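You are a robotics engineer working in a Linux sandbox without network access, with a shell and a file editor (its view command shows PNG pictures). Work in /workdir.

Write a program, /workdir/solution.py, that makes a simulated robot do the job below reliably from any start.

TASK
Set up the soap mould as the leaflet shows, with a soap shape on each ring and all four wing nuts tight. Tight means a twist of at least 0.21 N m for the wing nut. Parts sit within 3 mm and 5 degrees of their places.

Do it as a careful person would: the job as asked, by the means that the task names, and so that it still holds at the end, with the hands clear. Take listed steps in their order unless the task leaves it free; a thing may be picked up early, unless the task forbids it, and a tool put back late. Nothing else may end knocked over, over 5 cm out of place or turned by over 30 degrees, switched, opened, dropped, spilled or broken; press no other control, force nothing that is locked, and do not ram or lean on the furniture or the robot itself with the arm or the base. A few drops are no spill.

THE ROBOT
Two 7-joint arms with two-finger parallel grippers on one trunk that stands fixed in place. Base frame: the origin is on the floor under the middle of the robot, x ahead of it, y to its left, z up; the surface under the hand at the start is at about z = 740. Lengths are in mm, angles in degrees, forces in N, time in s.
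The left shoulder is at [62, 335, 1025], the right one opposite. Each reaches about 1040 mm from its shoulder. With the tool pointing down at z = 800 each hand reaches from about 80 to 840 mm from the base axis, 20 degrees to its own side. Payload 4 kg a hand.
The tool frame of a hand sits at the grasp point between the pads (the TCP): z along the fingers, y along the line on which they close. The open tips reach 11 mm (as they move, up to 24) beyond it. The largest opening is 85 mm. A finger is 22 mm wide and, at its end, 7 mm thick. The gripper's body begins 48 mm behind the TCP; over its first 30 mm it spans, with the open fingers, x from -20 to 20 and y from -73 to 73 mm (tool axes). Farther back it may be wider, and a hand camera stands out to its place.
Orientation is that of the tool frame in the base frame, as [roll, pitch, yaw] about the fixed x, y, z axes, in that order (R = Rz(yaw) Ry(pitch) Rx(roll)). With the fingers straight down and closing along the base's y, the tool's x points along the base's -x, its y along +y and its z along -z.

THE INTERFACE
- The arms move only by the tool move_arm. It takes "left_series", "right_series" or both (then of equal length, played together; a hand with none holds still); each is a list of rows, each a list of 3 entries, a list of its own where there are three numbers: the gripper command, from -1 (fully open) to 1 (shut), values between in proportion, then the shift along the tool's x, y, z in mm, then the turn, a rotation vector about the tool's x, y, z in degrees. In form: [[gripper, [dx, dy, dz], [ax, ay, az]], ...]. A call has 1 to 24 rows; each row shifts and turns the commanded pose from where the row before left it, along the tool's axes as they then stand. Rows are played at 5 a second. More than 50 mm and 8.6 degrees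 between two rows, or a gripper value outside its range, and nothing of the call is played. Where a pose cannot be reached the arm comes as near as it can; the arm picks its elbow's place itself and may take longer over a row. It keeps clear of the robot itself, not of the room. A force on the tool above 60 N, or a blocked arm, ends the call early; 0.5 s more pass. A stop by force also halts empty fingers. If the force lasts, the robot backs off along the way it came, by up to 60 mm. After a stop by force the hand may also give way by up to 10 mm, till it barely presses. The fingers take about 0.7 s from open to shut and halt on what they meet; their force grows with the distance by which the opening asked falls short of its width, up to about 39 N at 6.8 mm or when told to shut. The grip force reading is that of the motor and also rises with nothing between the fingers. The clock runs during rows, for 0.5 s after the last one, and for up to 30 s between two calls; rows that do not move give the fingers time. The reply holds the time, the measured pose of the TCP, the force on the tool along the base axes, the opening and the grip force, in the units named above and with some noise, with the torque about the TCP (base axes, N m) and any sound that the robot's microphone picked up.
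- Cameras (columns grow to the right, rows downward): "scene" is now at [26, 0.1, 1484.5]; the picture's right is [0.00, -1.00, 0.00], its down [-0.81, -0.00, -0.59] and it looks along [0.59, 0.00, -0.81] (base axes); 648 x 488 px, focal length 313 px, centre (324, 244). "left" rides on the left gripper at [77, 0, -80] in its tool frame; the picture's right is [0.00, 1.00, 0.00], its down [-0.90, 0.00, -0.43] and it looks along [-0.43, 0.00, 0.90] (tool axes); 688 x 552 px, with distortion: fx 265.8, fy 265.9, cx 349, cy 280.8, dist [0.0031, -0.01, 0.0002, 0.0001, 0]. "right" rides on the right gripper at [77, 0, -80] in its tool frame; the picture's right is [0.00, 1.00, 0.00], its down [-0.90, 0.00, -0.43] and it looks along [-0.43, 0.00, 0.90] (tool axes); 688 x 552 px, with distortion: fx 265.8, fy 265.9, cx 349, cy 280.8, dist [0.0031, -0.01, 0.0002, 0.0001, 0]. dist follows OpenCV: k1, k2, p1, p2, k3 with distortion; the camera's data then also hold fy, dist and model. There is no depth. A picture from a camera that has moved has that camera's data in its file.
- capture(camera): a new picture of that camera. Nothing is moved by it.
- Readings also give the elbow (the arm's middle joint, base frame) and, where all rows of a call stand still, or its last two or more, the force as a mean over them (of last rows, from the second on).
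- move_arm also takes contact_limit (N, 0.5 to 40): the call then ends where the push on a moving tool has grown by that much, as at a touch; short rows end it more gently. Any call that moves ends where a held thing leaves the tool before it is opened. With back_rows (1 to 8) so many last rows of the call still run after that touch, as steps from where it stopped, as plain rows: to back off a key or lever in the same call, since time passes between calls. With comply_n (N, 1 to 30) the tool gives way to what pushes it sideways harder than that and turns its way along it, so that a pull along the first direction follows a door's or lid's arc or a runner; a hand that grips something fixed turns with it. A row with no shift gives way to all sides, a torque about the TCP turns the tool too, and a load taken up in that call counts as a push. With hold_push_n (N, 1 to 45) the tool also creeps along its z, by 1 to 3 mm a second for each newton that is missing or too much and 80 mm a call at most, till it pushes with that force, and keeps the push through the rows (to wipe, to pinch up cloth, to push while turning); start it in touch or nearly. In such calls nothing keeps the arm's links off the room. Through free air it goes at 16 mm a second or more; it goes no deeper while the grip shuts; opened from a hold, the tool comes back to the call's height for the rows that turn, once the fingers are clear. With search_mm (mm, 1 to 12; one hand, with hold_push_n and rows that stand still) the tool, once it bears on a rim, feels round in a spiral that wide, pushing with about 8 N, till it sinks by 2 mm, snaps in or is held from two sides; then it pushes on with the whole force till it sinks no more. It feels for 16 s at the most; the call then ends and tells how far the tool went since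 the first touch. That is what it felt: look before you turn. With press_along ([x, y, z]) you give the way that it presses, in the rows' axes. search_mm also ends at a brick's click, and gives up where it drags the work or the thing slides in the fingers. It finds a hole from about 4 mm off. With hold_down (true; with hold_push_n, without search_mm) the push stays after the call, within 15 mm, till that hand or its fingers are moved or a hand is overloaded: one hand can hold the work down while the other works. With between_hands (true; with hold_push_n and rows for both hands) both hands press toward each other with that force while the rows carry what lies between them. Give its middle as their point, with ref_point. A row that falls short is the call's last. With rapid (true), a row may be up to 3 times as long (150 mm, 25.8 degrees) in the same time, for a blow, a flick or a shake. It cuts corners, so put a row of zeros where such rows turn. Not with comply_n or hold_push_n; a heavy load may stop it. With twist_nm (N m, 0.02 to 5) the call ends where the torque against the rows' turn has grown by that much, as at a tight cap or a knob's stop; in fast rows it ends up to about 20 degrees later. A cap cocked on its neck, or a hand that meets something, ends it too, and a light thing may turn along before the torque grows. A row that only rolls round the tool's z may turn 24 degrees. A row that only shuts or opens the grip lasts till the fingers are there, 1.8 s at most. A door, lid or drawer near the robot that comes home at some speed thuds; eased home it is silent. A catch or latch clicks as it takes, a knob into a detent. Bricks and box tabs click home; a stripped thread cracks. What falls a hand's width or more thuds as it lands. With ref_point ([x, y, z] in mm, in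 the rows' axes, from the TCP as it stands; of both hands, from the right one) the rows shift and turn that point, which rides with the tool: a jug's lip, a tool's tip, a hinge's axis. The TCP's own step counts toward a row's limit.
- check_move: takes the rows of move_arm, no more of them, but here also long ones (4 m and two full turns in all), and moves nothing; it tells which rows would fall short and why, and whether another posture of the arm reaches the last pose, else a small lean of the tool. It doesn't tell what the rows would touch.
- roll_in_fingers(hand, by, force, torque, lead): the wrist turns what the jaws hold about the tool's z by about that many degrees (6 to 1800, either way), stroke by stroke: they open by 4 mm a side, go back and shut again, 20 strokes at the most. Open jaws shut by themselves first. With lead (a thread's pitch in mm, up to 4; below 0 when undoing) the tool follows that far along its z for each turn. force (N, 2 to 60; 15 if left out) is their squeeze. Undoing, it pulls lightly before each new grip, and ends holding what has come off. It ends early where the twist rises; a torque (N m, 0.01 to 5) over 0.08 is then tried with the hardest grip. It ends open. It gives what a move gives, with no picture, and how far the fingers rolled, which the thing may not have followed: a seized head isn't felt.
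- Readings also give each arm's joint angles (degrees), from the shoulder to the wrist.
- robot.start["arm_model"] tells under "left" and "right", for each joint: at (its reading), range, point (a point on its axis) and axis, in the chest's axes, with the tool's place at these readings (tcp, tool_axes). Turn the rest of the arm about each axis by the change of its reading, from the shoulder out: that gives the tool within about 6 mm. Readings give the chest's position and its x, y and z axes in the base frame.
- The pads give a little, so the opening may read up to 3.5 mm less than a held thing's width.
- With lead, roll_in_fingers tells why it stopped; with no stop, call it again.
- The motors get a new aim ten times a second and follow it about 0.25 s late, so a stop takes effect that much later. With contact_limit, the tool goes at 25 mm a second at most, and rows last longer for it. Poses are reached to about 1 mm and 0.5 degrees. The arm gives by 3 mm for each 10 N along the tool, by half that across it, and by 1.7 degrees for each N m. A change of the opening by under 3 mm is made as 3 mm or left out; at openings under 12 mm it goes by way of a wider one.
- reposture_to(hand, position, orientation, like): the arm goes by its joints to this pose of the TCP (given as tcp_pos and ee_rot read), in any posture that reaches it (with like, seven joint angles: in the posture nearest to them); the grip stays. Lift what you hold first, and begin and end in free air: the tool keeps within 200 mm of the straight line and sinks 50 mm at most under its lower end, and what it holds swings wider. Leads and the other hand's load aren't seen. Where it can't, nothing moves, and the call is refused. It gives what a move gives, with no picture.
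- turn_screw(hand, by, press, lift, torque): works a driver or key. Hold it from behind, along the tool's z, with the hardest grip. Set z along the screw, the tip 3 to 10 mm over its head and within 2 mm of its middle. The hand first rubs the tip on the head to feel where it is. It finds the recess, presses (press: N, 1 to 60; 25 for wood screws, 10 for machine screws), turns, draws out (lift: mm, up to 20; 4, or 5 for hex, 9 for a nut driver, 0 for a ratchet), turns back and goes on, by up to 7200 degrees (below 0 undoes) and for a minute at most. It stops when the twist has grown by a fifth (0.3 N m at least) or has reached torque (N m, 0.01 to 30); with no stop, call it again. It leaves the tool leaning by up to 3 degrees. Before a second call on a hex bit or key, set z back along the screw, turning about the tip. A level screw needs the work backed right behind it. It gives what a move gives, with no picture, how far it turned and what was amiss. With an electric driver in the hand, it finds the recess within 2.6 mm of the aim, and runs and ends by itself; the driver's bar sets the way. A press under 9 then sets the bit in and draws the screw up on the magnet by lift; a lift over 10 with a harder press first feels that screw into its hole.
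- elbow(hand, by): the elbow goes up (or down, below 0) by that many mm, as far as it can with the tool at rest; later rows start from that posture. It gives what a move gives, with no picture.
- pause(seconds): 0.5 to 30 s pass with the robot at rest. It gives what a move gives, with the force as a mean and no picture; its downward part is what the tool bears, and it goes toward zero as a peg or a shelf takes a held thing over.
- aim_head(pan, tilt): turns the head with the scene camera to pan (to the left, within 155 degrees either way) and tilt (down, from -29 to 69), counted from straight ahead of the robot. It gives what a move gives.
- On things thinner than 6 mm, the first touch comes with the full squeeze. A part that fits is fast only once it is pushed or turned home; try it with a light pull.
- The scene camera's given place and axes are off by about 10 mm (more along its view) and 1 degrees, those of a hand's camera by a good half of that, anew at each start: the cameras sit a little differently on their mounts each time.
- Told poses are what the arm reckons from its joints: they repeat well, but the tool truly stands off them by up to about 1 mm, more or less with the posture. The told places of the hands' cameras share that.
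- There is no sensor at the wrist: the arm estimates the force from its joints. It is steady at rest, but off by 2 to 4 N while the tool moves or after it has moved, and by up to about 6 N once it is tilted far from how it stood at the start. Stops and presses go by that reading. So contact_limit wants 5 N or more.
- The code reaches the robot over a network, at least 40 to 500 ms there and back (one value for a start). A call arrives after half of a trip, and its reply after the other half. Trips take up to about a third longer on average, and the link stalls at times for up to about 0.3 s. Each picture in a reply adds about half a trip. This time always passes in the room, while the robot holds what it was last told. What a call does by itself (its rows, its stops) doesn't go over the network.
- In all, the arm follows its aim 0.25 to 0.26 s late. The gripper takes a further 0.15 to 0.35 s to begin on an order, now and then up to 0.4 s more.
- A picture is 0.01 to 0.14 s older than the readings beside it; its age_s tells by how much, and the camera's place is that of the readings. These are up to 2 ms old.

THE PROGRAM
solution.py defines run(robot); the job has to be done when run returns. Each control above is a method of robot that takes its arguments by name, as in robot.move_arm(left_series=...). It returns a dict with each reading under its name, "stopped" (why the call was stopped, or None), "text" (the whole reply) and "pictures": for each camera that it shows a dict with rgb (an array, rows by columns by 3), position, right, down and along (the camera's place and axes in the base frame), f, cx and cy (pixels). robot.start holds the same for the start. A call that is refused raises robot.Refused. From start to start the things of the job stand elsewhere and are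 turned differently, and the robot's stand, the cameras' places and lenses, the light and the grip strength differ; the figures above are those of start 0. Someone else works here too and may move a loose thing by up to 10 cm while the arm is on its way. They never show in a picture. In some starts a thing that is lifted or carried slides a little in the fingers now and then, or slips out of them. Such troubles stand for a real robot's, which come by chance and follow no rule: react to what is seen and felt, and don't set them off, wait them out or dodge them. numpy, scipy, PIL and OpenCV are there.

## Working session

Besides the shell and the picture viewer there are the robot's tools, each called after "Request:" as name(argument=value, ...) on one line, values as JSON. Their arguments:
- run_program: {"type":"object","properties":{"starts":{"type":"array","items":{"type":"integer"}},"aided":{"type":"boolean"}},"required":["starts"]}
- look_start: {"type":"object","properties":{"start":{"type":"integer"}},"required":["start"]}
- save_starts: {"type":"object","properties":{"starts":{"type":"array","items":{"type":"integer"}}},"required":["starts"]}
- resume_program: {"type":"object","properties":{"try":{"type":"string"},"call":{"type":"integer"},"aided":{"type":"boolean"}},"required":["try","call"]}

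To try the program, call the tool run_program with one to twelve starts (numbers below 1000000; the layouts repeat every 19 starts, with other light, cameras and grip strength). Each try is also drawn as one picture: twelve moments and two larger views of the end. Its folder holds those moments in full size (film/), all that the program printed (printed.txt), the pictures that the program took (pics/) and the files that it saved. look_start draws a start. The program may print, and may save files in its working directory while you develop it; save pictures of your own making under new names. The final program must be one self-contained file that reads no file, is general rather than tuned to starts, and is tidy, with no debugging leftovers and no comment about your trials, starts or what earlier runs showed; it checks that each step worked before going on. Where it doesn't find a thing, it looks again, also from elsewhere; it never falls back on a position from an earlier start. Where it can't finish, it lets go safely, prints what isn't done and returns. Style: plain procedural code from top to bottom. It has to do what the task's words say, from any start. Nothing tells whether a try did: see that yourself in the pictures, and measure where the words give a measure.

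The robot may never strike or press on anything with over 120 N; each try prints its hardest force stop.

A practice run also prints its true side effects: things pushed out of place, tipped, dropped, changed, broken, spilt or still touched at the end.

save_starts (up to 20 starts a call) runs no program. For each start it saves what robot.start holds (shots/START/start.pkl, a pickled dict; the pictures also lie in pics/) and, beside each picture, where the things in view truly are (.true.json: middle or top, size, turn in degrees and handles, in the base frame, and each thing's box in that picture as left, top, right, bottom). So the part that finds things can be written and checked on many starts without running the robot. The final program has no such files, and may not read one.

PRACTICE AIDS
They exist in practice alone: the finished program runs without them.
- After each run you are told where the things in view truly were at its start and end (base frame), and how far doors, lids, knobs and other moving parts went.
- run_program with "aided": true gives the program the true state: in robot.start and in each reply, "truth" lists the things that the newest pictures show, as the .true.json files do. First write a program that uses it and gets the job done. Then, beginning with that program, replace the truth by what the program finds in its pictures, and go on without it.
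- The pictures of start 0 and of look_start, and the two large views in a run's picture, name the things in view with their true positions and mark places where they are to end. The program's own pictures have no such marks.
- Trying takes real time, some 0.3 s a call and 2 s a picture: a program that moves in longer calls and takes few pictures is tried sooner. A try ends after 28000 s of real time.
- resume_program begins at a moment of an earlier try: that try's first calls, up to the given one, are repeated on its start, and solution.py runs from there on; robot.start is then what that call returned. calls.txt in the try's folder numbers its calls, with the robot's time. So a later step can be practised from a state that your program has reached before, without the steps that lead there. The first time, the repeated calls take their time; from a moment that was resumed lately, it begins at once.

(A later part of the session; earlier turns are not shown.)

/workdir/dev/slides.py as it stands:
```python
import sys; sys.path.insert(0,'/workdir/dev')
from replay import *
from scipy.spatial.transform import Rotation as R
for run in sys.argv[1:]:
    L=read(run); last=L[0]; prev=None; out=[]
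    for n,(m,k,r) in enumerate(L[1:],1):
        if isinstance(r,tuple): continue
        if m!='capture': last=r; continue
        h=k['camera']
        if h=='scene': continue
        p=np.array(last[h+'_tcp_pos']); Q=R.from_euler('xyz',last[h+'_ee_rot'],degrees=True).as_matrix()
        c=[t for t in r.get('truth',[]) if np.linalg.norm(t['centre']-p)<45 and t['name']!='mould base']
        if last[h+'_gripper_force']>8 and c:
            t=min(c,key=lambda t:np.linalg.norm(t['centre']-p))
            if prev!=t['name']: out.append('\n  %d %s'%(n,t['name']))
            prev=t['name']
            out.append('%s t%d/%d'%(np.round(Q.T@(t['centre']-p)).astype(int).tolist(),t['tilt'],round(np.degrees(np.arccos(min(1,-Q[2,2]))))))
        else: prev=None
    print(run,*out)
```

Request:
run_program(starts=[10,13,5], aided=true)

```text
start 10: the program ran to its end; ended at 1044 s after 534 calls; force stops 0; side effects: none; picture: runs/014_start10/film.png
truly, at the start (base frame, mm): mould base middle [525.0, -34.0, 781.0], turned -91.0 degrees; long divider middle [397.0, -286.0, 768.0], turned -86.0 degrees; long wall middle [334.0, 303.0, 760.0], turned -91.0 degrees; end wall middle [431.0, -283.0, 768.0], turned -86.0 degrees; cross divider middle [333.0, -291.0, 768.0], turned -86.0 degrees; clamp bar middle [455.0, 294.0, 746.0], turned 97.0 degrees; long wall middle [390.0, 276.0, 760.0], turned 88.0 degrees; end wall middle [468.0, -280.0, 768.0], turned -86.0 degrees; cross divider middle [365.0, -288.0, 768.0], turned -86.0 degrees; clamp bar middle [524.0, 254.0, 746.0], turned -86.0 degrees; soap heart middle [613.0, -424.0, 752.0], turned 121.0 degrees; soap star middle [357.0, -462.0, 752.0], turned 162.0 degrees; soap flower middle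 [739.0, -410.0, 752.0], turned 97.0 degrees; soap flower middle [531.0, -261.0, 752.0], turned -154.0 degrees; soap star middle [461.0, -419.0, 752.0], turned 50.0 degrees; soap heart middle [543.0, -366.0, 752.0], turned -87.0 degrees
truly, at the end (base frame, mm): mould base middle [525.0, -34.0, 781.0], turned -91.0 degrees; long divider middle [525.0, -34.0, 778.0], turned -91.0 degrees; long wall middle [435.0, -31.0, 778.0], turned -91.0 degrees; end wall middle [523.0, -131.0, 778.0], turned -1.0 degrees; cross divider middle [524.0, -65.0, 778.0], turned -2.0 degrees; clamp bar middle [522.0, -146.0, 804.0], turned 178.0 degrees; long wall middle [615.0, -37.0, 778.0], turned 88.0 degrees; end wall middle [528.0, 63.0, 778.0], turned 178.0 degrees; cross divider middle [526.0, -3.0, 778.0], turned -2.0 degrees; clamp bar middle [528.0, 78.0, 804.0], turned -2.0 degrees; soap heart middle [486.0, 28.0, 770.0], turned -91.0 degrees; soap star middle [566.0, -36.0, 770.0], turned 17.0 degrees; soap flower middle [569.0, 27.0, 770.0], turned 28.0 degrees; soap flower middle [483.0, -96.0, 770.0], turned -31.0 degrees; soap star middle [486.0, -34.0, 770.0], turned -92.0 degrees; soap heart middle [564.0, -98.0, 770.0], turned 88.0 degrees
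 near flower 0.69 err [-0.5 -0.7  0. ] -0.1 tilt 0.0/0
      width 30.4 30.2
      held 0.89 mould 0.77 slid [0.1 0.2 0.6] [ 0.  -0.8 -0.4] off [  1.3   0.7 -39. ] [-0.6 -0.3 -0.6]
             flower 0.89 err [-0.1 -0.2  0.4] 0.1 tilt 0.4/0
      held 0.84 mould 0.72 slid [-0.2 -0.   0.2] [ 0.   0.2 -0.2] off [-0.1 -0.   0.8] [-0.1  0.3  0.2]
             flower 0.84 err [-0.2 -0.1  0.6] 0.2 tilt 0.4/1
      line up 0 [-0.06 -0.01  0.83] 0.19
      lowered to 42.9 [-1.3  0.5  0.6] [-0.3  -0.3   0.24]
      lowered to -0.1 [-2.3  0.7  4.7] [-0.16 -0.2   0.28]
   placed 0.78 mould 0.79 flower [-0.46 -1.04] 0.11
       flower 0.78 err [-0.  -0.6  0.4] 0.5 tilt 0.2/0
clamp bar left 131
      hover clamp bar 0.76 err [-0.8  0.2  0. ] 0.1 tilt 0.0/0
      near clamp bar 0.91 err [-0.6  0.   0. ] 0.1 tilt 0.0/0
      width 32.0 32.0
      side view 0.86 [ 0.6 -1.1  0.6]
      held 0.83 mould 0.76 slid [0.  0.1 1.5] [ 0.  -0.6 -0. ] off [ -0.9  -0.  -18.3] [-0.1  0.4 -0.1]
             clamp bar 0.83 err [-0.6  0.3 -0.1] -0.5 tilt 0.5/0
      side view 0.86 [ 0.7 -1.3  0.5]
      held 0.87 mould 0.76 slid [0. 0. 0.] [ 0. -0. -0.] off [ 0.8 -0.   0.7] [-0.1 -0.   0.2]
             clamp bar 0.87 err [-0.4  0.4 -0.8] 0.1 tilt 0.1/0
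      line up 1 [-0.27 -0.15 -0.39] 0.15
      lowered to 22.2 [-0.8 -2.3 -0.8] [0.31 0.09 0.11]
      wiggle 1.5 [-0.2 -0.5 -6.7] False [-0.7 -1.9 -0.8] [0.19 0.08 0.08]
      lowered to -0.3 [ 0.4 -1.8  3.4] [0.26 0.16 0.1 ]
   placed 0.90 mould 0.82 clamp bar [-0.46 -0.33] -0.03
       clamp bar 0.90 err [ 0.1 -0.2 -0.3] 0.3 tilt 0.2/0
clamp bar left 125
      hover clamp bar 0.73 err [-0.9 -0.5  0. ] 0.3 tilt 0.0/0
      near clamp bar 0.89 err [-0.7 -0.5  0. ] 0.4 tilt 0.0/0
      width 32.0 32.0
      side view 0.89 [ 0.5 -2.  -0.7]
      held 0.87 mould 0.75 slid [-0.8  0.2 -0.7] [0.  0.1 0.1] off [ -2.7   0.3 -19.4] [-0.1 -0.1 -0.4]
             clamp bar 0.87 err [-0.1  0.5  0.8] -0.4 tilt 0.1/0
      side view 0.85 [ 0.5 -2.2 -0.4]
      held 0.79 mould 0.74 slid [-0.   0.  -0.2] [ 0.  -0.1  0. ] off [ 0.2 -0.6 -0.6] [-0.1 -0.   0.1]
             clamp bar 0.79 err [-0.   0.5  0.8] 0.1 tilt 0.1/0
      line up 5 [0.07 0.68 0.13] 0.09
      lowered to 24.7 [ 1.2 -3.7  1.1] [0.46 0.33 0.15]
      wiggle 1.5 [ 0.1  0.1 -8.5] False [-0.4 -3.9 -1.4] [0.29 0.14 0.26]
      lowered to 0.6 [ 0.5 -1.9  1.7] [0.39 0.33 0.16]
   placed 0.76 mould 0.78 clamp bar [ 0.32 -0.5 ] -0.19
       clamp bar 0.76 err [-0.4  0.6  0.6] 0.0 tilt 0.2/0

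start 13: the program ran to its end; ended at 855 s after 518 calls; force stops 0; side effects: none; picture: runs/014_start13/film.png
truly, at the start (base frame, mm): mould base middle [494.0, -76.0, 781.0], turned -170.0 degrees; long divider middle [438.0, -351.0, 768.0], turned -95.0 degrees; long wall middle [362.0, 365.0, 760.0], turned 85.0 degrees; end wall middle [472.0, -353.0, 768.0], turned -95.0 degrees; cross divider middle [375.0, -345.0, 768.0], turned -95.0 degrees; clamp bar middle [512.0, 259.0, 746.0], turned -84.0 degrees; long wall middle [452.0, 289.0, 760.0], turned 89.0 degrees; end wall middle [651.0, -322.0, 760.0], turned 89.0 degrees; cross divider middle [406.0, -348.0, 768.0], turned -95.0 degrees; clamp bar middle [575.0, 219.0, 746.0], turned -93.0 degrees; soap heart middle [745.0, -350.0, 752.0], turned -171.0 degrees; soap star middle [608.0, -476.0, 752.0], turned 101.0 degrees; soap flower middle [607.0, -268.0, 752.0], turned 30.0 degrees; soap flower middle [581.0, -368.0, 752.0], turned -19.0 degrees; soap star middle [733.0, -408.0, 752.0], turned 39.0 degrees; soap heart middle [717.0, -254.0, 752.0], turned -89.0 degrees
truly, at the end (base frame, mm): mould base middle [494.0, -76.0, 781.0], turned -170.0 degrees; long divider middle [494.0, -77.0, 778.0], turned -170.0 degrees; long wall middle [478.0, 13.0, 778.0], turned -170.0 degrees; end wall middle [399.0, -93.0, 778.0], turned -80.0 degrees; cross divider middle [464.0, -82.0, 778.0], turned -80.0 degrees; clamp bar middle [384.0, -96.0, 804.0], turned -80.0 degrees; long wall middle [510.0, -165.0, 778.0], turned 10.0 degrees; end wall middle [590.0, -60.0, 778.0], turned 100.0 degrees; cross divider middle [525.0, -71.0, 778.0], turned -80.0 degrees; clamp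 bar middle [605.0, -57.0, 804.0], turned 100.0 degrees; soap heart middle [549.0, -25.0, 770.0], turned -170.0 degrees; soap star middle [487.0, -36.0, 770.0], turned -99.0 degrees; soap flower middle [425.0, -48.0, 770.0], turned -110.0 degrees; soap flower middle [563.0, -106.0, 770.0], turned -50.0 degrees; soap star middle [503.0, -115.0, 770.0], turned 10.0 degrees; soap heart middle [441.0, -128.0, 770.0], turned 9.0 degrees
er right 151
      hover flower 0.90 err [ 1.3  1.  -0. ] 0.1 tilt 0.0/0
      near flower 0.81 err [ 1.3  1.2 -0. ] 0.6 tilt 0.0/0
      width 30.4 30.2
      held 0.85 mould 0.76 slid [-0.9  0.3  0.3] [ 0.  -1.2 -0. ] off [  1.6   0.7 -40.9] [ 0.4 -0.7 -0.3]
             flower 0.85 err [-0.1  0.7  0.2] 0.4 tilt 0.6/1
      held 0.86 mould 0.71 slid [-0.  -0.1  0.1] [ 0.   0.3 -0.2] off [-0.1  0.3  0.9] [-0.3  0.1  0.1]
             flower 0.86 err [0.3 1.  0.1] 0.1 tilt 0.6/1
      line up 0 [-0.08  0.29  0.85] 0.05
      lowered to 42.6 [ 0.3 -0.2  0.1] [0.05 0.27 0.18]
      lowered to -0.8 [-1.7 -0.6  3.6] [0.1 0.2 0.2]
   placed 0.64 mould 0.76 flower [-0.33 -0.7 ] -0.29
       flower 0.64 err [0.2 0.5 1. ] -0.1 tilt 0.3/0
clamp bar left 131
      hover clamp bar 0.76 err [-0.7  0.7  0. ] -0.1 tilt 0.0/0
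      near clamp bar 0.88 err [-0.7  0.3  0. ] -0.1 tilt 0.0/0
      width 31.9 32.0
      side view 0.88 [-0.4  0.1 -1. ]
      held 0.86 mould 0.76 slid [-0.6 -0.1  3.9] [-0.   0.8  0. ] off [  0.   -1.2 -15.2] [ 0.7  0.1 -0.1]
             clamp bar 0.86 err [-0.4  0.7  0.1] 0.2 tilt 0.5/0
      side view 0.88 [-0.   0.4 -0.6]
      held 0.75 mould 0.77 slid [ 0. -0.  0.] [-0.  0.  0.] off [-0.1 -0.8 -0.7] [0.2 0.2 0.5]
             clamp bar 0.75 err [-0.6  0.2 -0.1] -0.3 tilt 0.2/0
      line up 4 [-0.13 -0.31 -0.18] -0.01
      lowered to 22.8 [0.9 0.4 0.6] [-0.08  0.21 -0.02]
      wiggle 1.5 [ 0.   0.  -7.8] False [1.  0.7 0.1] [-0.05  0.25  0.04]
      lowered to 0.2 [0.5 0.8 3.7] [-0.25  0.18  0.17]
   placed 0.82 mould 0.80 clamp bar [-0.26 -0.31] -0.06
       clamp bar 0.82 err [-0.7  0.1  0.3] 0.1 tilt 0.2/0
clamp bar left 131
      hover clamp bar 0.94 err [-0.5  0.2  0. ] -0.1 tilt 0.0/0
      near clamp bar 0.97 err [-0.8  0.1  0. ] -0.1 tilt 0.0/0
      width 31.9 32.0
      held 0.84 mould 0.81 slid [-0.6 -0.1 -0.3] [ 0.   0.1 -0. ] off [ -1.9   1.2 -21.4] [ 0.2  0.  -0.1]
             clamp bar 0.84 err [-0.1 -0.1  0. ] 0.2 tilt 0.1/0
      held 0.85 mould 0.79 slid [-0. -0. -0.] [-0.  0.  0.] off [-0.9 -0.4 -0.1] [ 0.1  0.  -0.1]
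             clamp bar 0.85 err [-0.2 -0.4 -0. ] 0.2 tilt 0.1/0
      line up 2 [ 0.11 -0.19 -0.1 ] -0.06
      lowered to 22.1 [ 1.7  0.2 -0.2] [0.12 0.15 0.  ]
      wiggle 1.5 [ 0.   0.2 -6.4] False [ 0.5 -0.5  0.6] [ 0.28 -0.08 -0.03]
      lowered to -0.6 [-0.1  0.4  5.1] [0.32 0.04 0.08]
   placed 0.71 mould 0.79 clamp bar [0.25 0.85] -0.13
       clamp bar 0.71 err [-0.6  0.8  0.5] 0.1 tilt 0.2/0

start 5: the program crashed; ended at 1041 s after 500 calls; force stops 0; side effects: sm bar1 is still touched; picture: runs/014_start5/film.png
truly, at the start (base frame, mm): mould base middle [390.0, 58.0, 781.0], turned -2.0 degrees; long divider middle [321.0, -162.0, 768.0], turned -98.0 degrees; long wall middle [230.0, 379.0, 760.0], turned -88.0 degrees; end wall middle [355.0, -166.0, 768.0], turned -98.0 degrees; cross divider middle [257.0, -153.0, 768.0], turned -98.0 degrees; clamp bar middle [370.0, 435.0, 746.0], turned -89.0 degrees; long wall middle [292.0, 418.0, 760.0], turned 84.0 degrees; end wall middle [392.0, -171.0, 768.0], turned -98.0 degrees; cross divider middle [289.0, -157.0, 768.0], turned -98.0 degrees; clamp bar middle [477.0, 318.0, 746.0], turned -120.0 degrees; soap heart middle [646.0, -192.0, 752.0], turned 24.0 degrees; soap star middle [433.0, -339.0, 752.0], turned 108.0 degrees; soap flower middle [506.0, -110.0, 752.0], turned -150.0 degrees; soap flower middle [553.0, -321.0, 752.0], turned -148.0 degrees; soap star middle [475.0, -252.0, 752.0], turned -158.0 degrees; soap heart middle [212.0, -14.0, 752.0], turned 66.0 degrees
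truly, at the end (base frame, mm): mould base middle [390.0, 58.0, 781.0], turned -2.0 degrees; long divider middle [390.0, 59.0, 778.0], turned -2.0 degrees; long wall middle [387.0, -32.0, 778.0], turned -2.0 degrees; end wall middle [487.0, 56.0, 778.0], turned 88.0 degrees; cross divider middle [421.0, 58.0, 778.0], turned 88.0 degrees; clamp bar middle [370.0, 435.0, 746.0], turned -89.0 degrees; long wall middle [392.0, 149.0, 778.0], turned 178.0 degrees; end wall middle [293.0, 62.0, 778.0], turned -92.0 degrees; cross divider middle [359.0, 60.0, 778.0], turned 88.0 degrees; clamp bar middle [276.0, 62.0, 854.0], turned 88.0 degrees; soap heart middle [327.0, 20.0, 770.0], turned -1.0 degrees; soap flower middle [452.0, 16.0, 770.0], turned 178.0 degrees; soap flower middle [328.0, 101.0, 770.0], turned -1.0 degrees; soap heart middle [454.0, 97.0, 770.0], turned 178.0 degrees; wing nut middle [513.0, 479.0, 749.0], turned 102.0 degrees; wing nut middle [583.0, 599.0, 749.0], turned 147.0 degrees
      lowered to 42.5 [-0.7  0.1 -0.1] [ 0.26 -0.03  0.19]
      lowered to -0.8 [-1.1 -0.5  3. ] [0.24 0.05 0.07]
   placed 0.85 mould 0.79 flower [-1.43 -0.29] -0.2
       flower 0.85 err [-0.1 -0.3  0.3] 0.0 tilt 0.1/0
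flower right 146
      hover flower 0.88 err [ 0.  -0.2 -0. ] 0.0 tilt 0.0/0
      near flower 0.89 err [-0.1 -0.4  0. ] 0.1 tilt 0.0/0
      width 30.4 30.2
      held 0.87 mould 0.76 slid [0.  0.1 0.6] [ 0.  -1.1  0.3] off [ -0.8  -0.4 -38.8] [-0.4  1.   0.5]
             flower 0.87 err [ 0.2  0.6 -0.6] -0.3 tilt 1.0/0
      held 0.91 mould 0.72 slid [-0.  -0.   0.1] [-0.  0. -0.] off [0.6 0.5 0.2] [-0.3  0.  -0.3]
             flower 0.91 err [-0.3 -0.1 -0.6] -0.4 tilt 0.2/1
      line up 1 [-0.11 -0.08  0.34] -0.35
      lowered to 43.7 [-0.4 -0.8 -0.3] [ 0.21 -0.07  0.05]
      lowered to -0.4 [-1.7 -0.1  3.7] [ 0.12 -0.23  0.16]
   placed 0.82 mould 0.79 flower [0.8 0.5] 0.42
       flower 0.82 err [-0.3 -0.1  0.8] -0.3 tilt 0.2/0
clamp bar left 127
      hover clamp bar 0.81 err [0.3 0.6 0. ] 0.6 tilt 0.0/0
      near clamp bar 0.86 err [0.4 0.2 0. ] 0.6 tilt 0.0/0
      width 32.0 32.0
TROUBLE the right hand cannot get to [  31.   -4. 1026.]
Traceback (most recent call last):
  File "solution.py", line 1290, in run
    _run(_Rec(robot,REPLAY,NCALL))
    ~~~~^^^^^^^^^^^^^^^^^^^^^^^^^^
  File "solution.py", line 1249, in run
    set_part(robot, 'clamp bar', frame((x, 0, RIM), 90), STUD_TOP - RIM)
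    ~~~~~~~~^^^^^^^^^^^^^^^^^^^^^^^^^^^^^^^^^^^^^^^^^^^^^^^^^^^^^^^^^^^^
  File "solution.py", line 1222, in set_part
    return put(robot, body, grip, inverse(base) @ grip['goal'], entry)
  File "solution.py", line 1165, in put
    watched = kind not in SOAPS and watch(robot, OTHER[hand], raised(base['pose'] @ place, entry + 20))
                                    ~~~~~^^^^^^^^^^^^^^^^^^^^^^^^^^^^^^^^^^^^^^^^^^^^^^^^^^^^^^^^^^^^^^
  File "solution.py", line 1039, in watch
    travel(robot, hand, max(options, key=lambda option: option[0])[1], alone=False)
    ~~~~~~^^^^^^^^^^^^^^^^^^^^^^^^^^^^^^^^^^^^^^^^^^^^^^^^^^^^^^^^^^^^^^^^^^^^^^^^^
  File "solution.py", line 403, in travel
    raise Trouble('the %s hand cannot get to %s' % (hand, goal[:3, 3].round()))
<run_path>.Trouble: the right hand cannot get to [  31.   -4. 1026.]
```

```bash
cd /workdir && grep -h -e TROUBLE -e '#' -e True runs/014_*/printed.txt | cut -c1-200; python3 dev/slides.py 014_start10 014_start13 014_start5 | awk '{printf "%s |", $0} END {print ""}' | sed 's/  */ /g' | cut -c1-100 >/dev/null; python3 dev/slides.py 014_start13 | awk '{print $1,$2,$3,$4,$5,$6,$7,$8}' | paste -sd'|'; ls runs/014_start10/film | tail -4; tail -3 runs/014_start10/calls.txt | cut -c1-200; ls runs/014_start10/pics | sed -n '30,44p' | paste -sd' '
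```

```text
TROUBLE the heart is not where it was
TROUBLE the cross divider is not where it was
TROUBLE the right hand cannot get to [  31.   -4. 1026.]
014_start13       |68 long wall [-9, 0, 17] t0/0 |73 long wall [-9, -1, 17] t0/0 |100 long wall [-10, 0, 15] t0/0 |105 long wall [-9, 0, 15] t1/0 |136 end wall [1, 0, 26] t0/0 |141 end wall [0, 0, 26] t0/1 |170 end wall [-1, 0, 18] t0/0 |175 end wall [-1, -1, 18] t0/0 |203 long divider [0, 1, 19] t0/1 |208 long divider [0, 1, 19] t1/1 |240 cross divider [-24, 0, 18] t0/0 |245 cross divider [-22, 0, 18] t1/1 |278 cross divider [-22, 0, 19] t0/0 |283 cross divider [-22, -1, 20] t1/2 |312 soap heart [1, 1, 19] t1/0 [0,|341 soap heart [0, 1, 19] t0/0 [0,|365 soap star [-1, 0, 20] t0/0 [-2,|390 soap star [0, 0, 20] t0/0 [0,|413 soap flower [0, -1, 20] t0/0 [1,|443 soap flower [-1, 1, 21] t1/1 [-2,|470 clamp bar [0, 0, 24] t0/0 |475 clamp bar [0, -1, 24] t0/1 |505 clamp bar [-1, 0, 20] t0/0 [0,
08_632s.png
09_826s.png
10_920s.png
11_1044s.png
532 1041.6 s move_arm
533 1043.0 s pause
534 1043.4 s capture
049_right.png 053_right.json 053_right.png 057_right.json 057_right.png 061_right.json 061_right.png 065_right.json 065_right.png 072_left.json 072_left.png 075_left.json 075_left.png 086_left.json 086_left.png
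```

View /workdir/runs/014_start10/film.png

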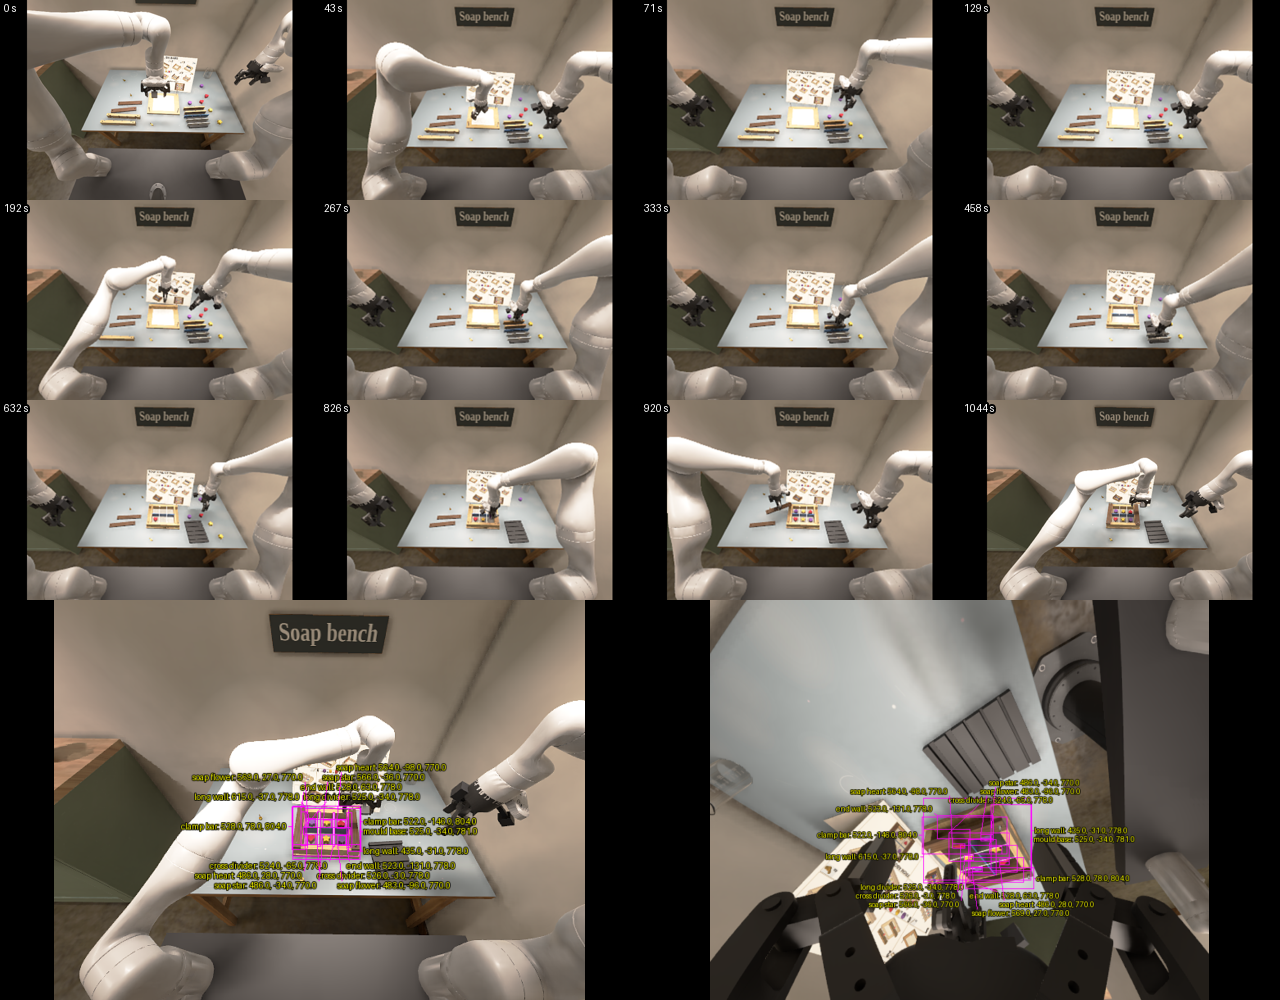

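```bash
cd /workdir; ls; wc -l src/* dev/*; cat src/a_parts.py src/b_arms.py
```

```text
dev
pics
runs
shots
solution.py
src
start0
     243 src/a_parts.py
     180 src/b_arms.py
     319 src/c_see.py
     172 src/d_survey.py
      79 src/e_grip.py
     239 src/f_handle.py
      17 src/z_run.py
       6 dev/build.sh
      36 dev/cam0.py
      17 dev/cmd.py
     130 dev/dims.py
     131 dev/dims2.py
      17 dev/expo.py
    8729 dev/g.png
   18662 dev/g2.png
      14 dev/grid.py
      51 dev/harness.py
       9 dev/joints.py
      32 dev/lib0.py
      52 dev/lib1.py
    8876 dev/m1.png
   10400 dev/m2.png
    1249 dev/main.py
      18 dev/mont.py
      42 dev/replay.py
      19 dev/slides.py
       7 dev/t1.py
      18 dev/t10.py
       8 dev/t11.py
      11 dev/t12.py
      29 dev/t13.py
      19 dev/t2.py
      15 dev/t3.py
       9 dev/t4.py
      34 dev/t5.py
      13 dev/t6.py
      29 dev/t7.py
      26 dev/t8.py
      18 dev/t9.py
   49975 total
"""Sets up the soap mould as its leaflet shows.

The hand cameras are calibrated on the mould base. Each part is then found by its
colour and outline, measured by fitting its edges, gripped, measured again in the
hand, lined up over its place and felt home. Lengths are in mm, angles in degrees.
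"""
from itertools import product

import cv2
import numpy as np
from scipy.optimize import least_squares
from scipy.spatial.transform import Rotation

TABLE = 740.0       # height of the table top
FLOOR = 18.0        # heights from here on are over the underside of the mould base
LINER = 18.3
RIM = 58.0
STUD_TOP = 83.0
RACK = 8.0          # how far the rack holds its parts over the table
STUDS = [(x, y) for x in (-112, 112) for y in (-90, 90)]
RINGS = np.array([(x, y) for x in (-62, 0, 62) for y in (-41, 41)])
HANDS = ('left', 'right')
SIDE = {'left': 1, 'right': -1}
OTHER = {'left': 'right', 'right': 'left'}

arms = {}           # what is known of each arm and its camera
things = []         # what is known of the things on the table


class Trouble(Exception):
    """A step did not work."""


# ---------------------------------------------------------------- poses

def frame(position=(0, 0, 0), yaw=0.0, pitch=0.0):
    pose = np.eye(4)
    pose[:3, :3] = Rotation.from_euler('yz', [pitch, yaw], degrees=True).as_matrix()
    pose[:3, 3] = position
    return pose


def tool_frame(position, azimuth, lean=0.0):
    """Fingers down with the camera on the side of azimuth; a lean turns its view away from them."""
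    return frame(position, azimuth, -lean) @ np.diag([1.0, -1, -1, 1])


def apply(pose, points):
    return np.asarray(points, float) @ pose[:3, :3].T + pose[:3, 3]


def inverse(pose):
    return np.linalg.inv(pose)


def shifted(pose, shift):
    return frame(shift) @ pose


def raised(pose, height):
    return shifted(pose, (0, 0, height))


def twisted(pose, twist):
    """The pose after a shift and a turn (radians) about its own origin, both in base axes."""
    result = shifted(pose, twist[:3])
    result[:3, :3] = Rotation.from_rotvec(twist[3:]).as_matrix() @ pose[:3, :3]
    return result


def twist_between(start, end):
    turn = Rotation.from_matrix(end[:3, :3] @ start[:3, :3].T).as_rotvec()
    return np.r_[end[:3, 3] - start[:3, 3], turn]


def yaw_of(pose):
    return np.degrees(np.arctan2(pose[1, 0], pose[0, 0]))


def wrap(angle, period=360.0):
    return (angle + period / 2) % period - period / 2


def apart(a, b):
    return np.linalg.norm(a[:2, 3] - b[:2, 3])


# ---------------------------------------------------------------- the parts
# A part's frame has its origin under its middle, x along its length and z up.

def rectangle(x, y):
    return np.array([(-x, -y), (x, -y), (x, y), (-x, y)], float)


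def arc(x, y, radius, start=0, end=360, count=20):
    angles = np.radians(np.linspace(start, end, count, endpoint=end - start < 360))
    return np.c_[x + radius * np.cos(angles), y + radius * np.sin(angles)]


def turned_copies(points, count):
    spatial = np.c_[points, np.zeros(len(points))]
    return np.vstack([apply(frame(yaw=360 * k / count), spatial)[:, :2] for k in range(count)])


def loop(outline, z, weight=1.0):
    """Edges round an outline, as rows of start, end and weight."""
    points = np.c_[outline, np.full(len(outline), z)]
    return np.c_[points, np.roll(points, -1, 0), np.full(len(points), weight)]


def prism(outline, low, high, low_weight=0.3):
    count = len(outline)
    uprights = np.c_[outline, np.full(count, low), outline, np.full(count, high), np.full(count, 0.6)]
    return np.vstack([loop(outline, high), loop(outline, low, low_weight), uprights])


def plate(profile, half_thickness):
    """Edges of an upright plate with this side view."""
    edges = prism(np.array(profile, float), -half_thickness, half_thickness)[:, [0, 2, 1, 3, 5, 4, 6]]
    edges[:, 6] = np.where(np.maximum(edges[:, 2], edges[:, 5]) > 0, 1.0, 0.3)
    return edges


def part(top, height, colour, period, edges, solids, posts=(), bulk=None):
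    """top: outline seen from above; period: the turn after which it looks the same; solids: boxes
    that hide what lies behind them; posts: upright cylinders; bulk: boxes to keep the hand out of."""
    bulk = bulk or [(*top.min(0), 0, *top.max(0), height)]
    bulk += [(x - radius, y - radius, 0, x + radius, y + radius, high + 2) for x, y, radius, _, high in posts]
    return dict(top=top, height=height, colour=colour, period=period, edges=edges,
                solids=np.array(solids, float), posts=posts, bulk=np.array(bulk, float))


def wall(half_length, half_width, grooves, holes):
    outline = [(-half_length, -half_width), (half_length, -half_width), (half_length, half_width)]
    solids, last = [(-half_length, -half_width, 0, half_length, half_width - 5, 40)], half_length
    for middle, half in grooves:
        outline += [(middle + half, half_width), (middle + half, half_width - 5),
                    (middle - half, half_width - 5), (middle - half, half_width)]
        solids.append((middle + half, 0, 0, last, half_width, 40))
        last = middle - half
    outline.append((-half_length, half_width))
    solids.append((-half_length, 0, 0, last, half_width, 40))
    edges = np.vstack([prism(np.array(outline, float), 0, 40)] + [loop(arc(x, 0, 3.5), 40) for x in holes])
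    return part(rectangle(half_length, half_width), 40, 'pine', 360, edges, solids)


def divider(colour, stretches):
    """stretches: from where to where the plate has which lower and upper edge."""
    profile = [(x, low) for *ends, low, _ in stretches for x in ends]
    profile += [(x, high) for *ends, _, high in stretches for x in ends][::-1]
    profile = [point for point, before in zip(profile, [None] + profile) if point != before]
    solids = [(start, -1.8, low, end, 1.8, high) for start, end, low, high in stretches]
    return part(rectangle(stretches[-1][1], 2), 40, colour, 180, plate(profile, 1.8), solids)


def soap(outline, colour, period):
    middles = (outline + np.roll(outline, -1, 0)) / 2
    core = [(min(x, 0), min(y, 0), 0, max(x, 0), max(y, 0), 24) for x, y in middles[::3] * 0.9]
    edges = np.vstack([loop(outline, 24), loop(outline, 0, 0.3)])
    return part(outline, 24, colour, period, edges, core + [(-6, -6, 0, 6, 6, 24)])


def on_sheet(points):
    """Points of the leaning leaflet, given to the right of and up from the middle of its foot."""
    right, up = np.moveaxis(np.asarray(points, float), -1, 0)
    return np.stack([up * np.sin(np.radians(30)), -right, 4 + up * np.cos(np.radians(30))], -1)


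WING = [(6, 2), (14, 7), (16.5, 12), (15, 16), (12, 17), (6, 8)]
SHEET = on_sheet(rectangle(210, 148.5) + (0, 148.5))
PARTS = {
    'base': part(rectangle(132, 106), FLOOR, 'busy', 180,
                 np.vstack([loop(rectangle(90, 79), LINER), loop(rectangle(131.4, 105.4), FLOOR - 0.5, 0.7)]),
                 [(-131, -105, 0, 131, 105, FLOOR - 1)], [(x, y, 3, FLOOR + 3, STUD_TOP - 2) for x, y in STUDS]),
    'leaflet': part(rectangle(40, 210) + (40, 0), 4, 'white', 360,
                    np.c_[SHEET, np.roll(SHEET, -1, 0), np.ones(4)],
                    [(k * 15 + 15, -210, 0, 170, 210, k * 26 + 26) for k in range(10)],
                    bulk=[(k * 15 - 8, -218, 0, 180, 218, k * 26 + 30) for k in range(10)]),
    'rack': part(rectangle(70, 92), 15, None, 180, None, [(-66, -80, 0, 66, 80, 14)]),
    'long wall': wall(127, 10, [(97, 6.5), (31, 2.5), (-31, 2.5), (-97, 6.5)], (-112, 112)),
    'end wall': wall(84, 5.7, [(0, 2.5)], ()),
    'long divider': divider('blue', [(-95, -33.5, 0, 39.7), (-33.5, -28.5, 0, 19.5), (-28.5, 28.5, 0, 39.7),
                                     (28.5, 33.5, 0, 19.5), (33.5, 95, 0, 39.7)]),
    'cross divider': divider('white', [(-84, -2.5, 0, 39.7), (-2.5, 2.5, 20.5, 39.7), (2.5, 84, 0, 39.7)]),
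    'clamp bar': part(rectangle(101, 16), 12, 'brown', 180,
                      np.vstack([prism(rectangle(100.9, 15.9), 0, 12), loop(arc(-90, 0, 3.75), 12),
                                 loop(arc(90, 0, 3.75), 12)]), [(-100.9, -15.9, 0, 100.9, 15.9, 12)]),
    'heart': soap(np.vstack([[(0, -15.5)], arc(8, 6.5, 9, -42, 150, 12), arc(-8, 6.5, 9, 30, 222, 12)]), 'red', 360),
    'star': soap(turned_copies(np.vstack([arc(0, 14.9, 2.1, 20, 160, 4), [(-5.5, 7.5)]]), 5), 'yellow', 72),
    'flower': soap(turned_copies(arc(0, 10.3, 6.2, 4, 176, 7)[:-1], 6), 'purple', 60),
    'wing nut': part(np.array([(-16, -2), (-6, -3), (-4, -7), (4, -7), (6, -3), (16, -2), (16, 2), (6, 3), (4, 7),
                               (-4, 7), (-6, 3), (-16, 2)], float), 8, 'brass', 180,
                     np.vstack([loop(arc(0, 0, 7), 8), loop(arc(0, 0, 3), 8), plate(WING, 1.5),
                                plate(np.array(WING) * (-1, 1), 1.5)]),
                     [(-5, -5, 0, 5, 5, 8), (7, -1.5, 6, 14, 1.5, 12), (-14, -1.5, 6, -7, 1.5, 12)],
                     [(0, 0, 7, 1, 7)], [(-16, -4, 0, 16, 4, 18)]),
}
SOAPS = ('heart', 'star', 'flower')
RACKED = ('end wall', 'long divider', 'cross divider')


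def finger_tip(opening):
    """How far the tips reach beyond the TCP."""
    return 24.3 - 57.15 * (1 - np.sqrt(1 - ((opening / 2 - 5) / 57.15) ** 2))


def hand_boxes(opening):
    """The gripper as boxes in the tool frame."""
    tip, inner = finger_tip(opening), opening / 2
    finger = [(-11, inner, tip - 38, 11, inner + 7.5, tip), (-8, inner, tip - 38, 8, inner + 14, tip - 15),
              (-18, inner / 2 + 10, -60, 18, inner + 22, tip - 40), (-12, inner, -75, 12, inner / 2 + 52, tip - 44)]
    mirrored = [(x0, -y1, z0, x1, -y0, z1) for x0, y0, z0, x1, y1, z1 in finger]
    return np.array(finger + mirrored + [(-24, -40, -75, 24, 40, -55)])


WRIST_BOXES = np.array([(45, -25, -115, 105, 25, -62), (-48, -48, -330, 48, 48, -75)])


def corners(box):
    return np.array([(box[i], box[j], box[k]) for i in (0, 3) for j in (1, 4) for k in (2, 5)], float)


def thing(kind, pose):
    return dict(kind=kind, pose=pose, placed=False)


def all_of(*kinds):
    return [t for t in things if t['kind'] in kinds]


def loose(kind):
    return [t for t in all_of(kind) if not t['placed']]


def mould():
    """The base and all that is set on it."""
    return all_of('base') + [t for t in things if t['placed']]


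def others(*left_out):
    return [t for t in things if not any(t is gone for gone in left_out)]


# ---------------------------------------------------------------- the arms

ELBOW_BIAS = {'left': 5.0, 'right': 20.0}   # keeps the right elbow in, off the room's wall
CARRY = TABLE + 150                         # height of the TCP on its ways
REST = {'left': (330, 480, 1030), 'right': (330, -335, 1030)}
STILL = [0.0, 0.0, 0.0]


def note(reply):
    for hand in HANDS:
        pose = frame(reply[hand + '_tcp_pos'])
        pose[:3, :3] = Rotation.from_euler('xyz', reply[hand + '_ee_rot'], degrees=True).as_matrix()
        arms[hand].update(tool=pose, joints=np.array(reply[hand + '_joint angles']),
                          width=reply[hand + '_grip_width'], force=np.array(reply[hand + '_wrist_force']),
                          torque=np.array(reply[hand + '_wrist_torque']))
    return reply


def forward(hand, joints):
    """The tool's pose, and each joint's axis and a point on it."""
    model, pose, axes, points = arms[hand]['model'], arms[hand]['chest'], [], []
    given = np.array(model['axis']) / np.linalg.norm(model['axis'], axis=1)[:, None]
    turns = Rotation.from_rotvec(given * np.radians(joints - model['at'])[:, None]).as_matrix()
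    for axis, point, turn in zip(given, np.array(model['point']), turns):
        axes.append(pose[:3, :3] @ axis)
        points.append(apply(pose, point))
        step = np.eye(4)
        step[:3, :3], step[:3, 3] = turn, point - turn @ point
        pose = pose @ step
    tool = np.eye(4)
    tool[:3, :3], tool[:3, 3] = np.array(model['tool_axes']).T, model['tcp']
    return pose @ tool, np.array(axes), np.array(points)


def elbow(hand, joints):
    return forward(hand, joints)[2][3]


def wrist(pose):
    return apply(pose, (0, 0, -310))


def bearing(hand, pose):
    """The direction from the shoulder to the wrist."""
    offset = wrist(pose) - arms[hand]['shoulder']
    return np.degrees(np.arctan2(offset[1], offset[0]))


def wrist_turn(hand, pose):
    """How far the camera is turned from pointing away from the shoulder, in the last joint's sense."""
    return -SIDE[hand] * wrap(yaw_of(pose) - bearing(hand, pose))


def present_turn(hand):
    last = arms[hand]['joints'][6]
    return last + wrap(wrist_turn(hand, arms[hand]['tool']) - last)


def posture(hand, pose):
    """Joint angles with the elbow up, and how near they come to a limit (below 0: out of reach)."""
    turn = wrist_turn(hand, pose)
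    joints = np.array([-SIDE[hand] * bearing(hand, pose), 35, ELBOW_BIAS[hand] - 0.24 * turn, 85, 0, 60, turn])
    for _ in range(25):
        tool, axes, points = forward(hand, joints)
        error = twist_between(tool, pose) * (1, 1, 1, 300, 300, 300)
        if np.linalg.norm(error) < 0.5:
            break
        jacobian = np.vstack([np.cross(axes, tool[:3, 3] - points).T, 300 * axes.T])
        jacobian[:, 2] = 0
        step = np.linalg.solve(jacobian.T @ jacobian + 25 * np.eye(7), jacobian.T @ error)
        joints = joints + np.degrees(np.clip(step, -0.4, 0.4))
    limits = np.array(arms[hand]['model']['range'])
    margin = np.minimum(joints - limits[:, 0], limits[:, 1] - joints).min()
    return joints, margin - np.linalg.norm(error)


def grip_for(opening):
    return float(np.clip(1 - 2 * opening / 85, -1, 1))


def steps_to(start, end, turn=None, length=45.0, angle=8.0):
    """Poses on the straight way, turning about the vertical by turn if it is given."""
    turn = wrap(yaw_of(end) - yaw_of(start)) if turn is None else turn
    rest = Rotation.from_matrix((frame(yaw=turn) @ start)[:3, :3].T @ end[:3, :3]).as_rotvec()
    shift = end[:3, 3] - start[:3, 3]
    count = int(max(1, np.ceil(np.linalg.norm(shift) / length),
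                    np.ceil((abs(turn) + np.degrees(np.linalg.norm(rest))) / angle)))
    poses = []
    for share in np.arange(1, count + 1) / count:
        pose = frame(start[:3, 3] + share * shift, share * turn)
        pose[:3, :3] = pose[:3, :3] @ start[:3, :3] @ Rotation.from_rotvec(share * rest).as_matrix()
        poses.append(pose)
    return poses


def play(robot, hand, rows, **options):
    for first in range(0, len(rows), 24):
        reply = note(robot.move_arm(**{hand + '_series': rows[first:first + 24]}, **options))
        if reply['stopped']:
            break
    return reply


def follow(robot, hand, poses, **options):
    rows, last = [], arms[hand]['tool']
    for goal in poses:
        for pose in steps_to(last, goal, length=48, angle=8.4):
            step = inverse(last) @ pose
            turn = Rotation.from_matrix(step[:3, :3]).as_rotvec(degrees=True)
            rows.append([arms[hand]['grip'], step[:3, 3].tolist(), turn.tolist()])
            last = pose
    return play(robot, hand, rows, **options)


def move(robot, hand, goal, length=45.0, **options):
    return follow(robot, hand, steps_to(arms[hand]['tool'], goal, length=length), **options)


def set_grip(robot, hand, opening):
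    arms[hand]['grip'] = grip_for(opening)
    return play(robot, hand, [[arms[hand]['grip'], STILL, STILL]])


def way_to(hand, goal):
    """Up, back from the leaflet, across with the wrist turning the way it can, forward and down."""
    start = arms[hand]['tool']
    turn = (bearing(hand, goal) - SIDE[hand] * wrist_turn(hand, goal)
            - bearing(hand, start) + SIDE[hand] * present_turn(hand))
    front = min([t['pose'][0, 3] - 90 for t in all_of('leaflet')], default=np.inf)
    if apart(start, goal) < 60 and abs(turn) < 30:
        front = np.inf
    high = [raised(pose, max(0, CARRY - pose[2, 3])) for pose in (start, goal)]
    back = [shifted(pose, (min(0, front - pose[0, 3]), 0, 0)) for pose in high]
    across = steps_to(back[0], back[1], turn, length=40)
    shoulder = arms[hand]['shoulder'][:2]
    near = min([270] + [np.linalg.norm(wrist(pose)[:2] - shoulder) for pose in back])
    for pose in across:
        offset = wrist(pose)[:2] - shoulder
        pose[:2, 3] += offset * max(0, near / np.linalg.norm(offset) - 1)
    poses = []
    for leg in (steps_to(start, high[0]), steps_to(high[0], back[0]), across, steps_to(back[1], high[1]),
                steps_to(high[1], goal)):
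        last = poses[-1] if poses else start
        if len(leg) > 1 or not np.allclose(leg[0], last, atol=1e-3):
            poses += ([last] if poses else []) + leg
    return poses or [goal]


def travel(robot, hand, goal, alone=True):
    """Goes to a pose through free air, with the other hand out of the way."""
    if alone and not arms[OTHER[hand]]['parked']:
        park(robot, OTHER[hand])
    arms[hand]['parked'] = False
    for _ in range(2):
        stopped = follow(robot, hand, way_to(hand, goal))['stopped']
        if stopped:
            raise Trouble('the %s hand was %s' % (hand, stopped))
        if np.linalg.norm(twist_between(arms[hand]['tool'], goal) * (1, 1, 1, 150, 150, 150)) < 8:
            return
    raise Trouble('the %s hand cannot get to %s' % (hand, goal[:3, 3].round()))


def rest_pose(hand):
    return tool_frame(REST[hand], 90)


def straighten(robot, hand, pose):
    """Takes the planned posture at this pose."""
    angles = Rotation.from_matrix(pose[:3, :3]).as_euler('xyz', degrees=True)
    note(robot.reposture_to(hand=hand, position=pose[:3, 3].tolist(), orientation=angles.tolist(),
                            like=posture(hand, pose)[0].tolist()))


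def park(robot, hand):
    follow(robot, hand, way_to(hand, rest_pose(hand)))
    if np.linalg.norm(elbow(hand, arms[hand]['joints']) - elbow(hand, posture(hand, rest_pose(hand))[0])) > 50:
        straighten(robot, hand, rest_pose(hand))
    arms[hand]['parked'] = True
```

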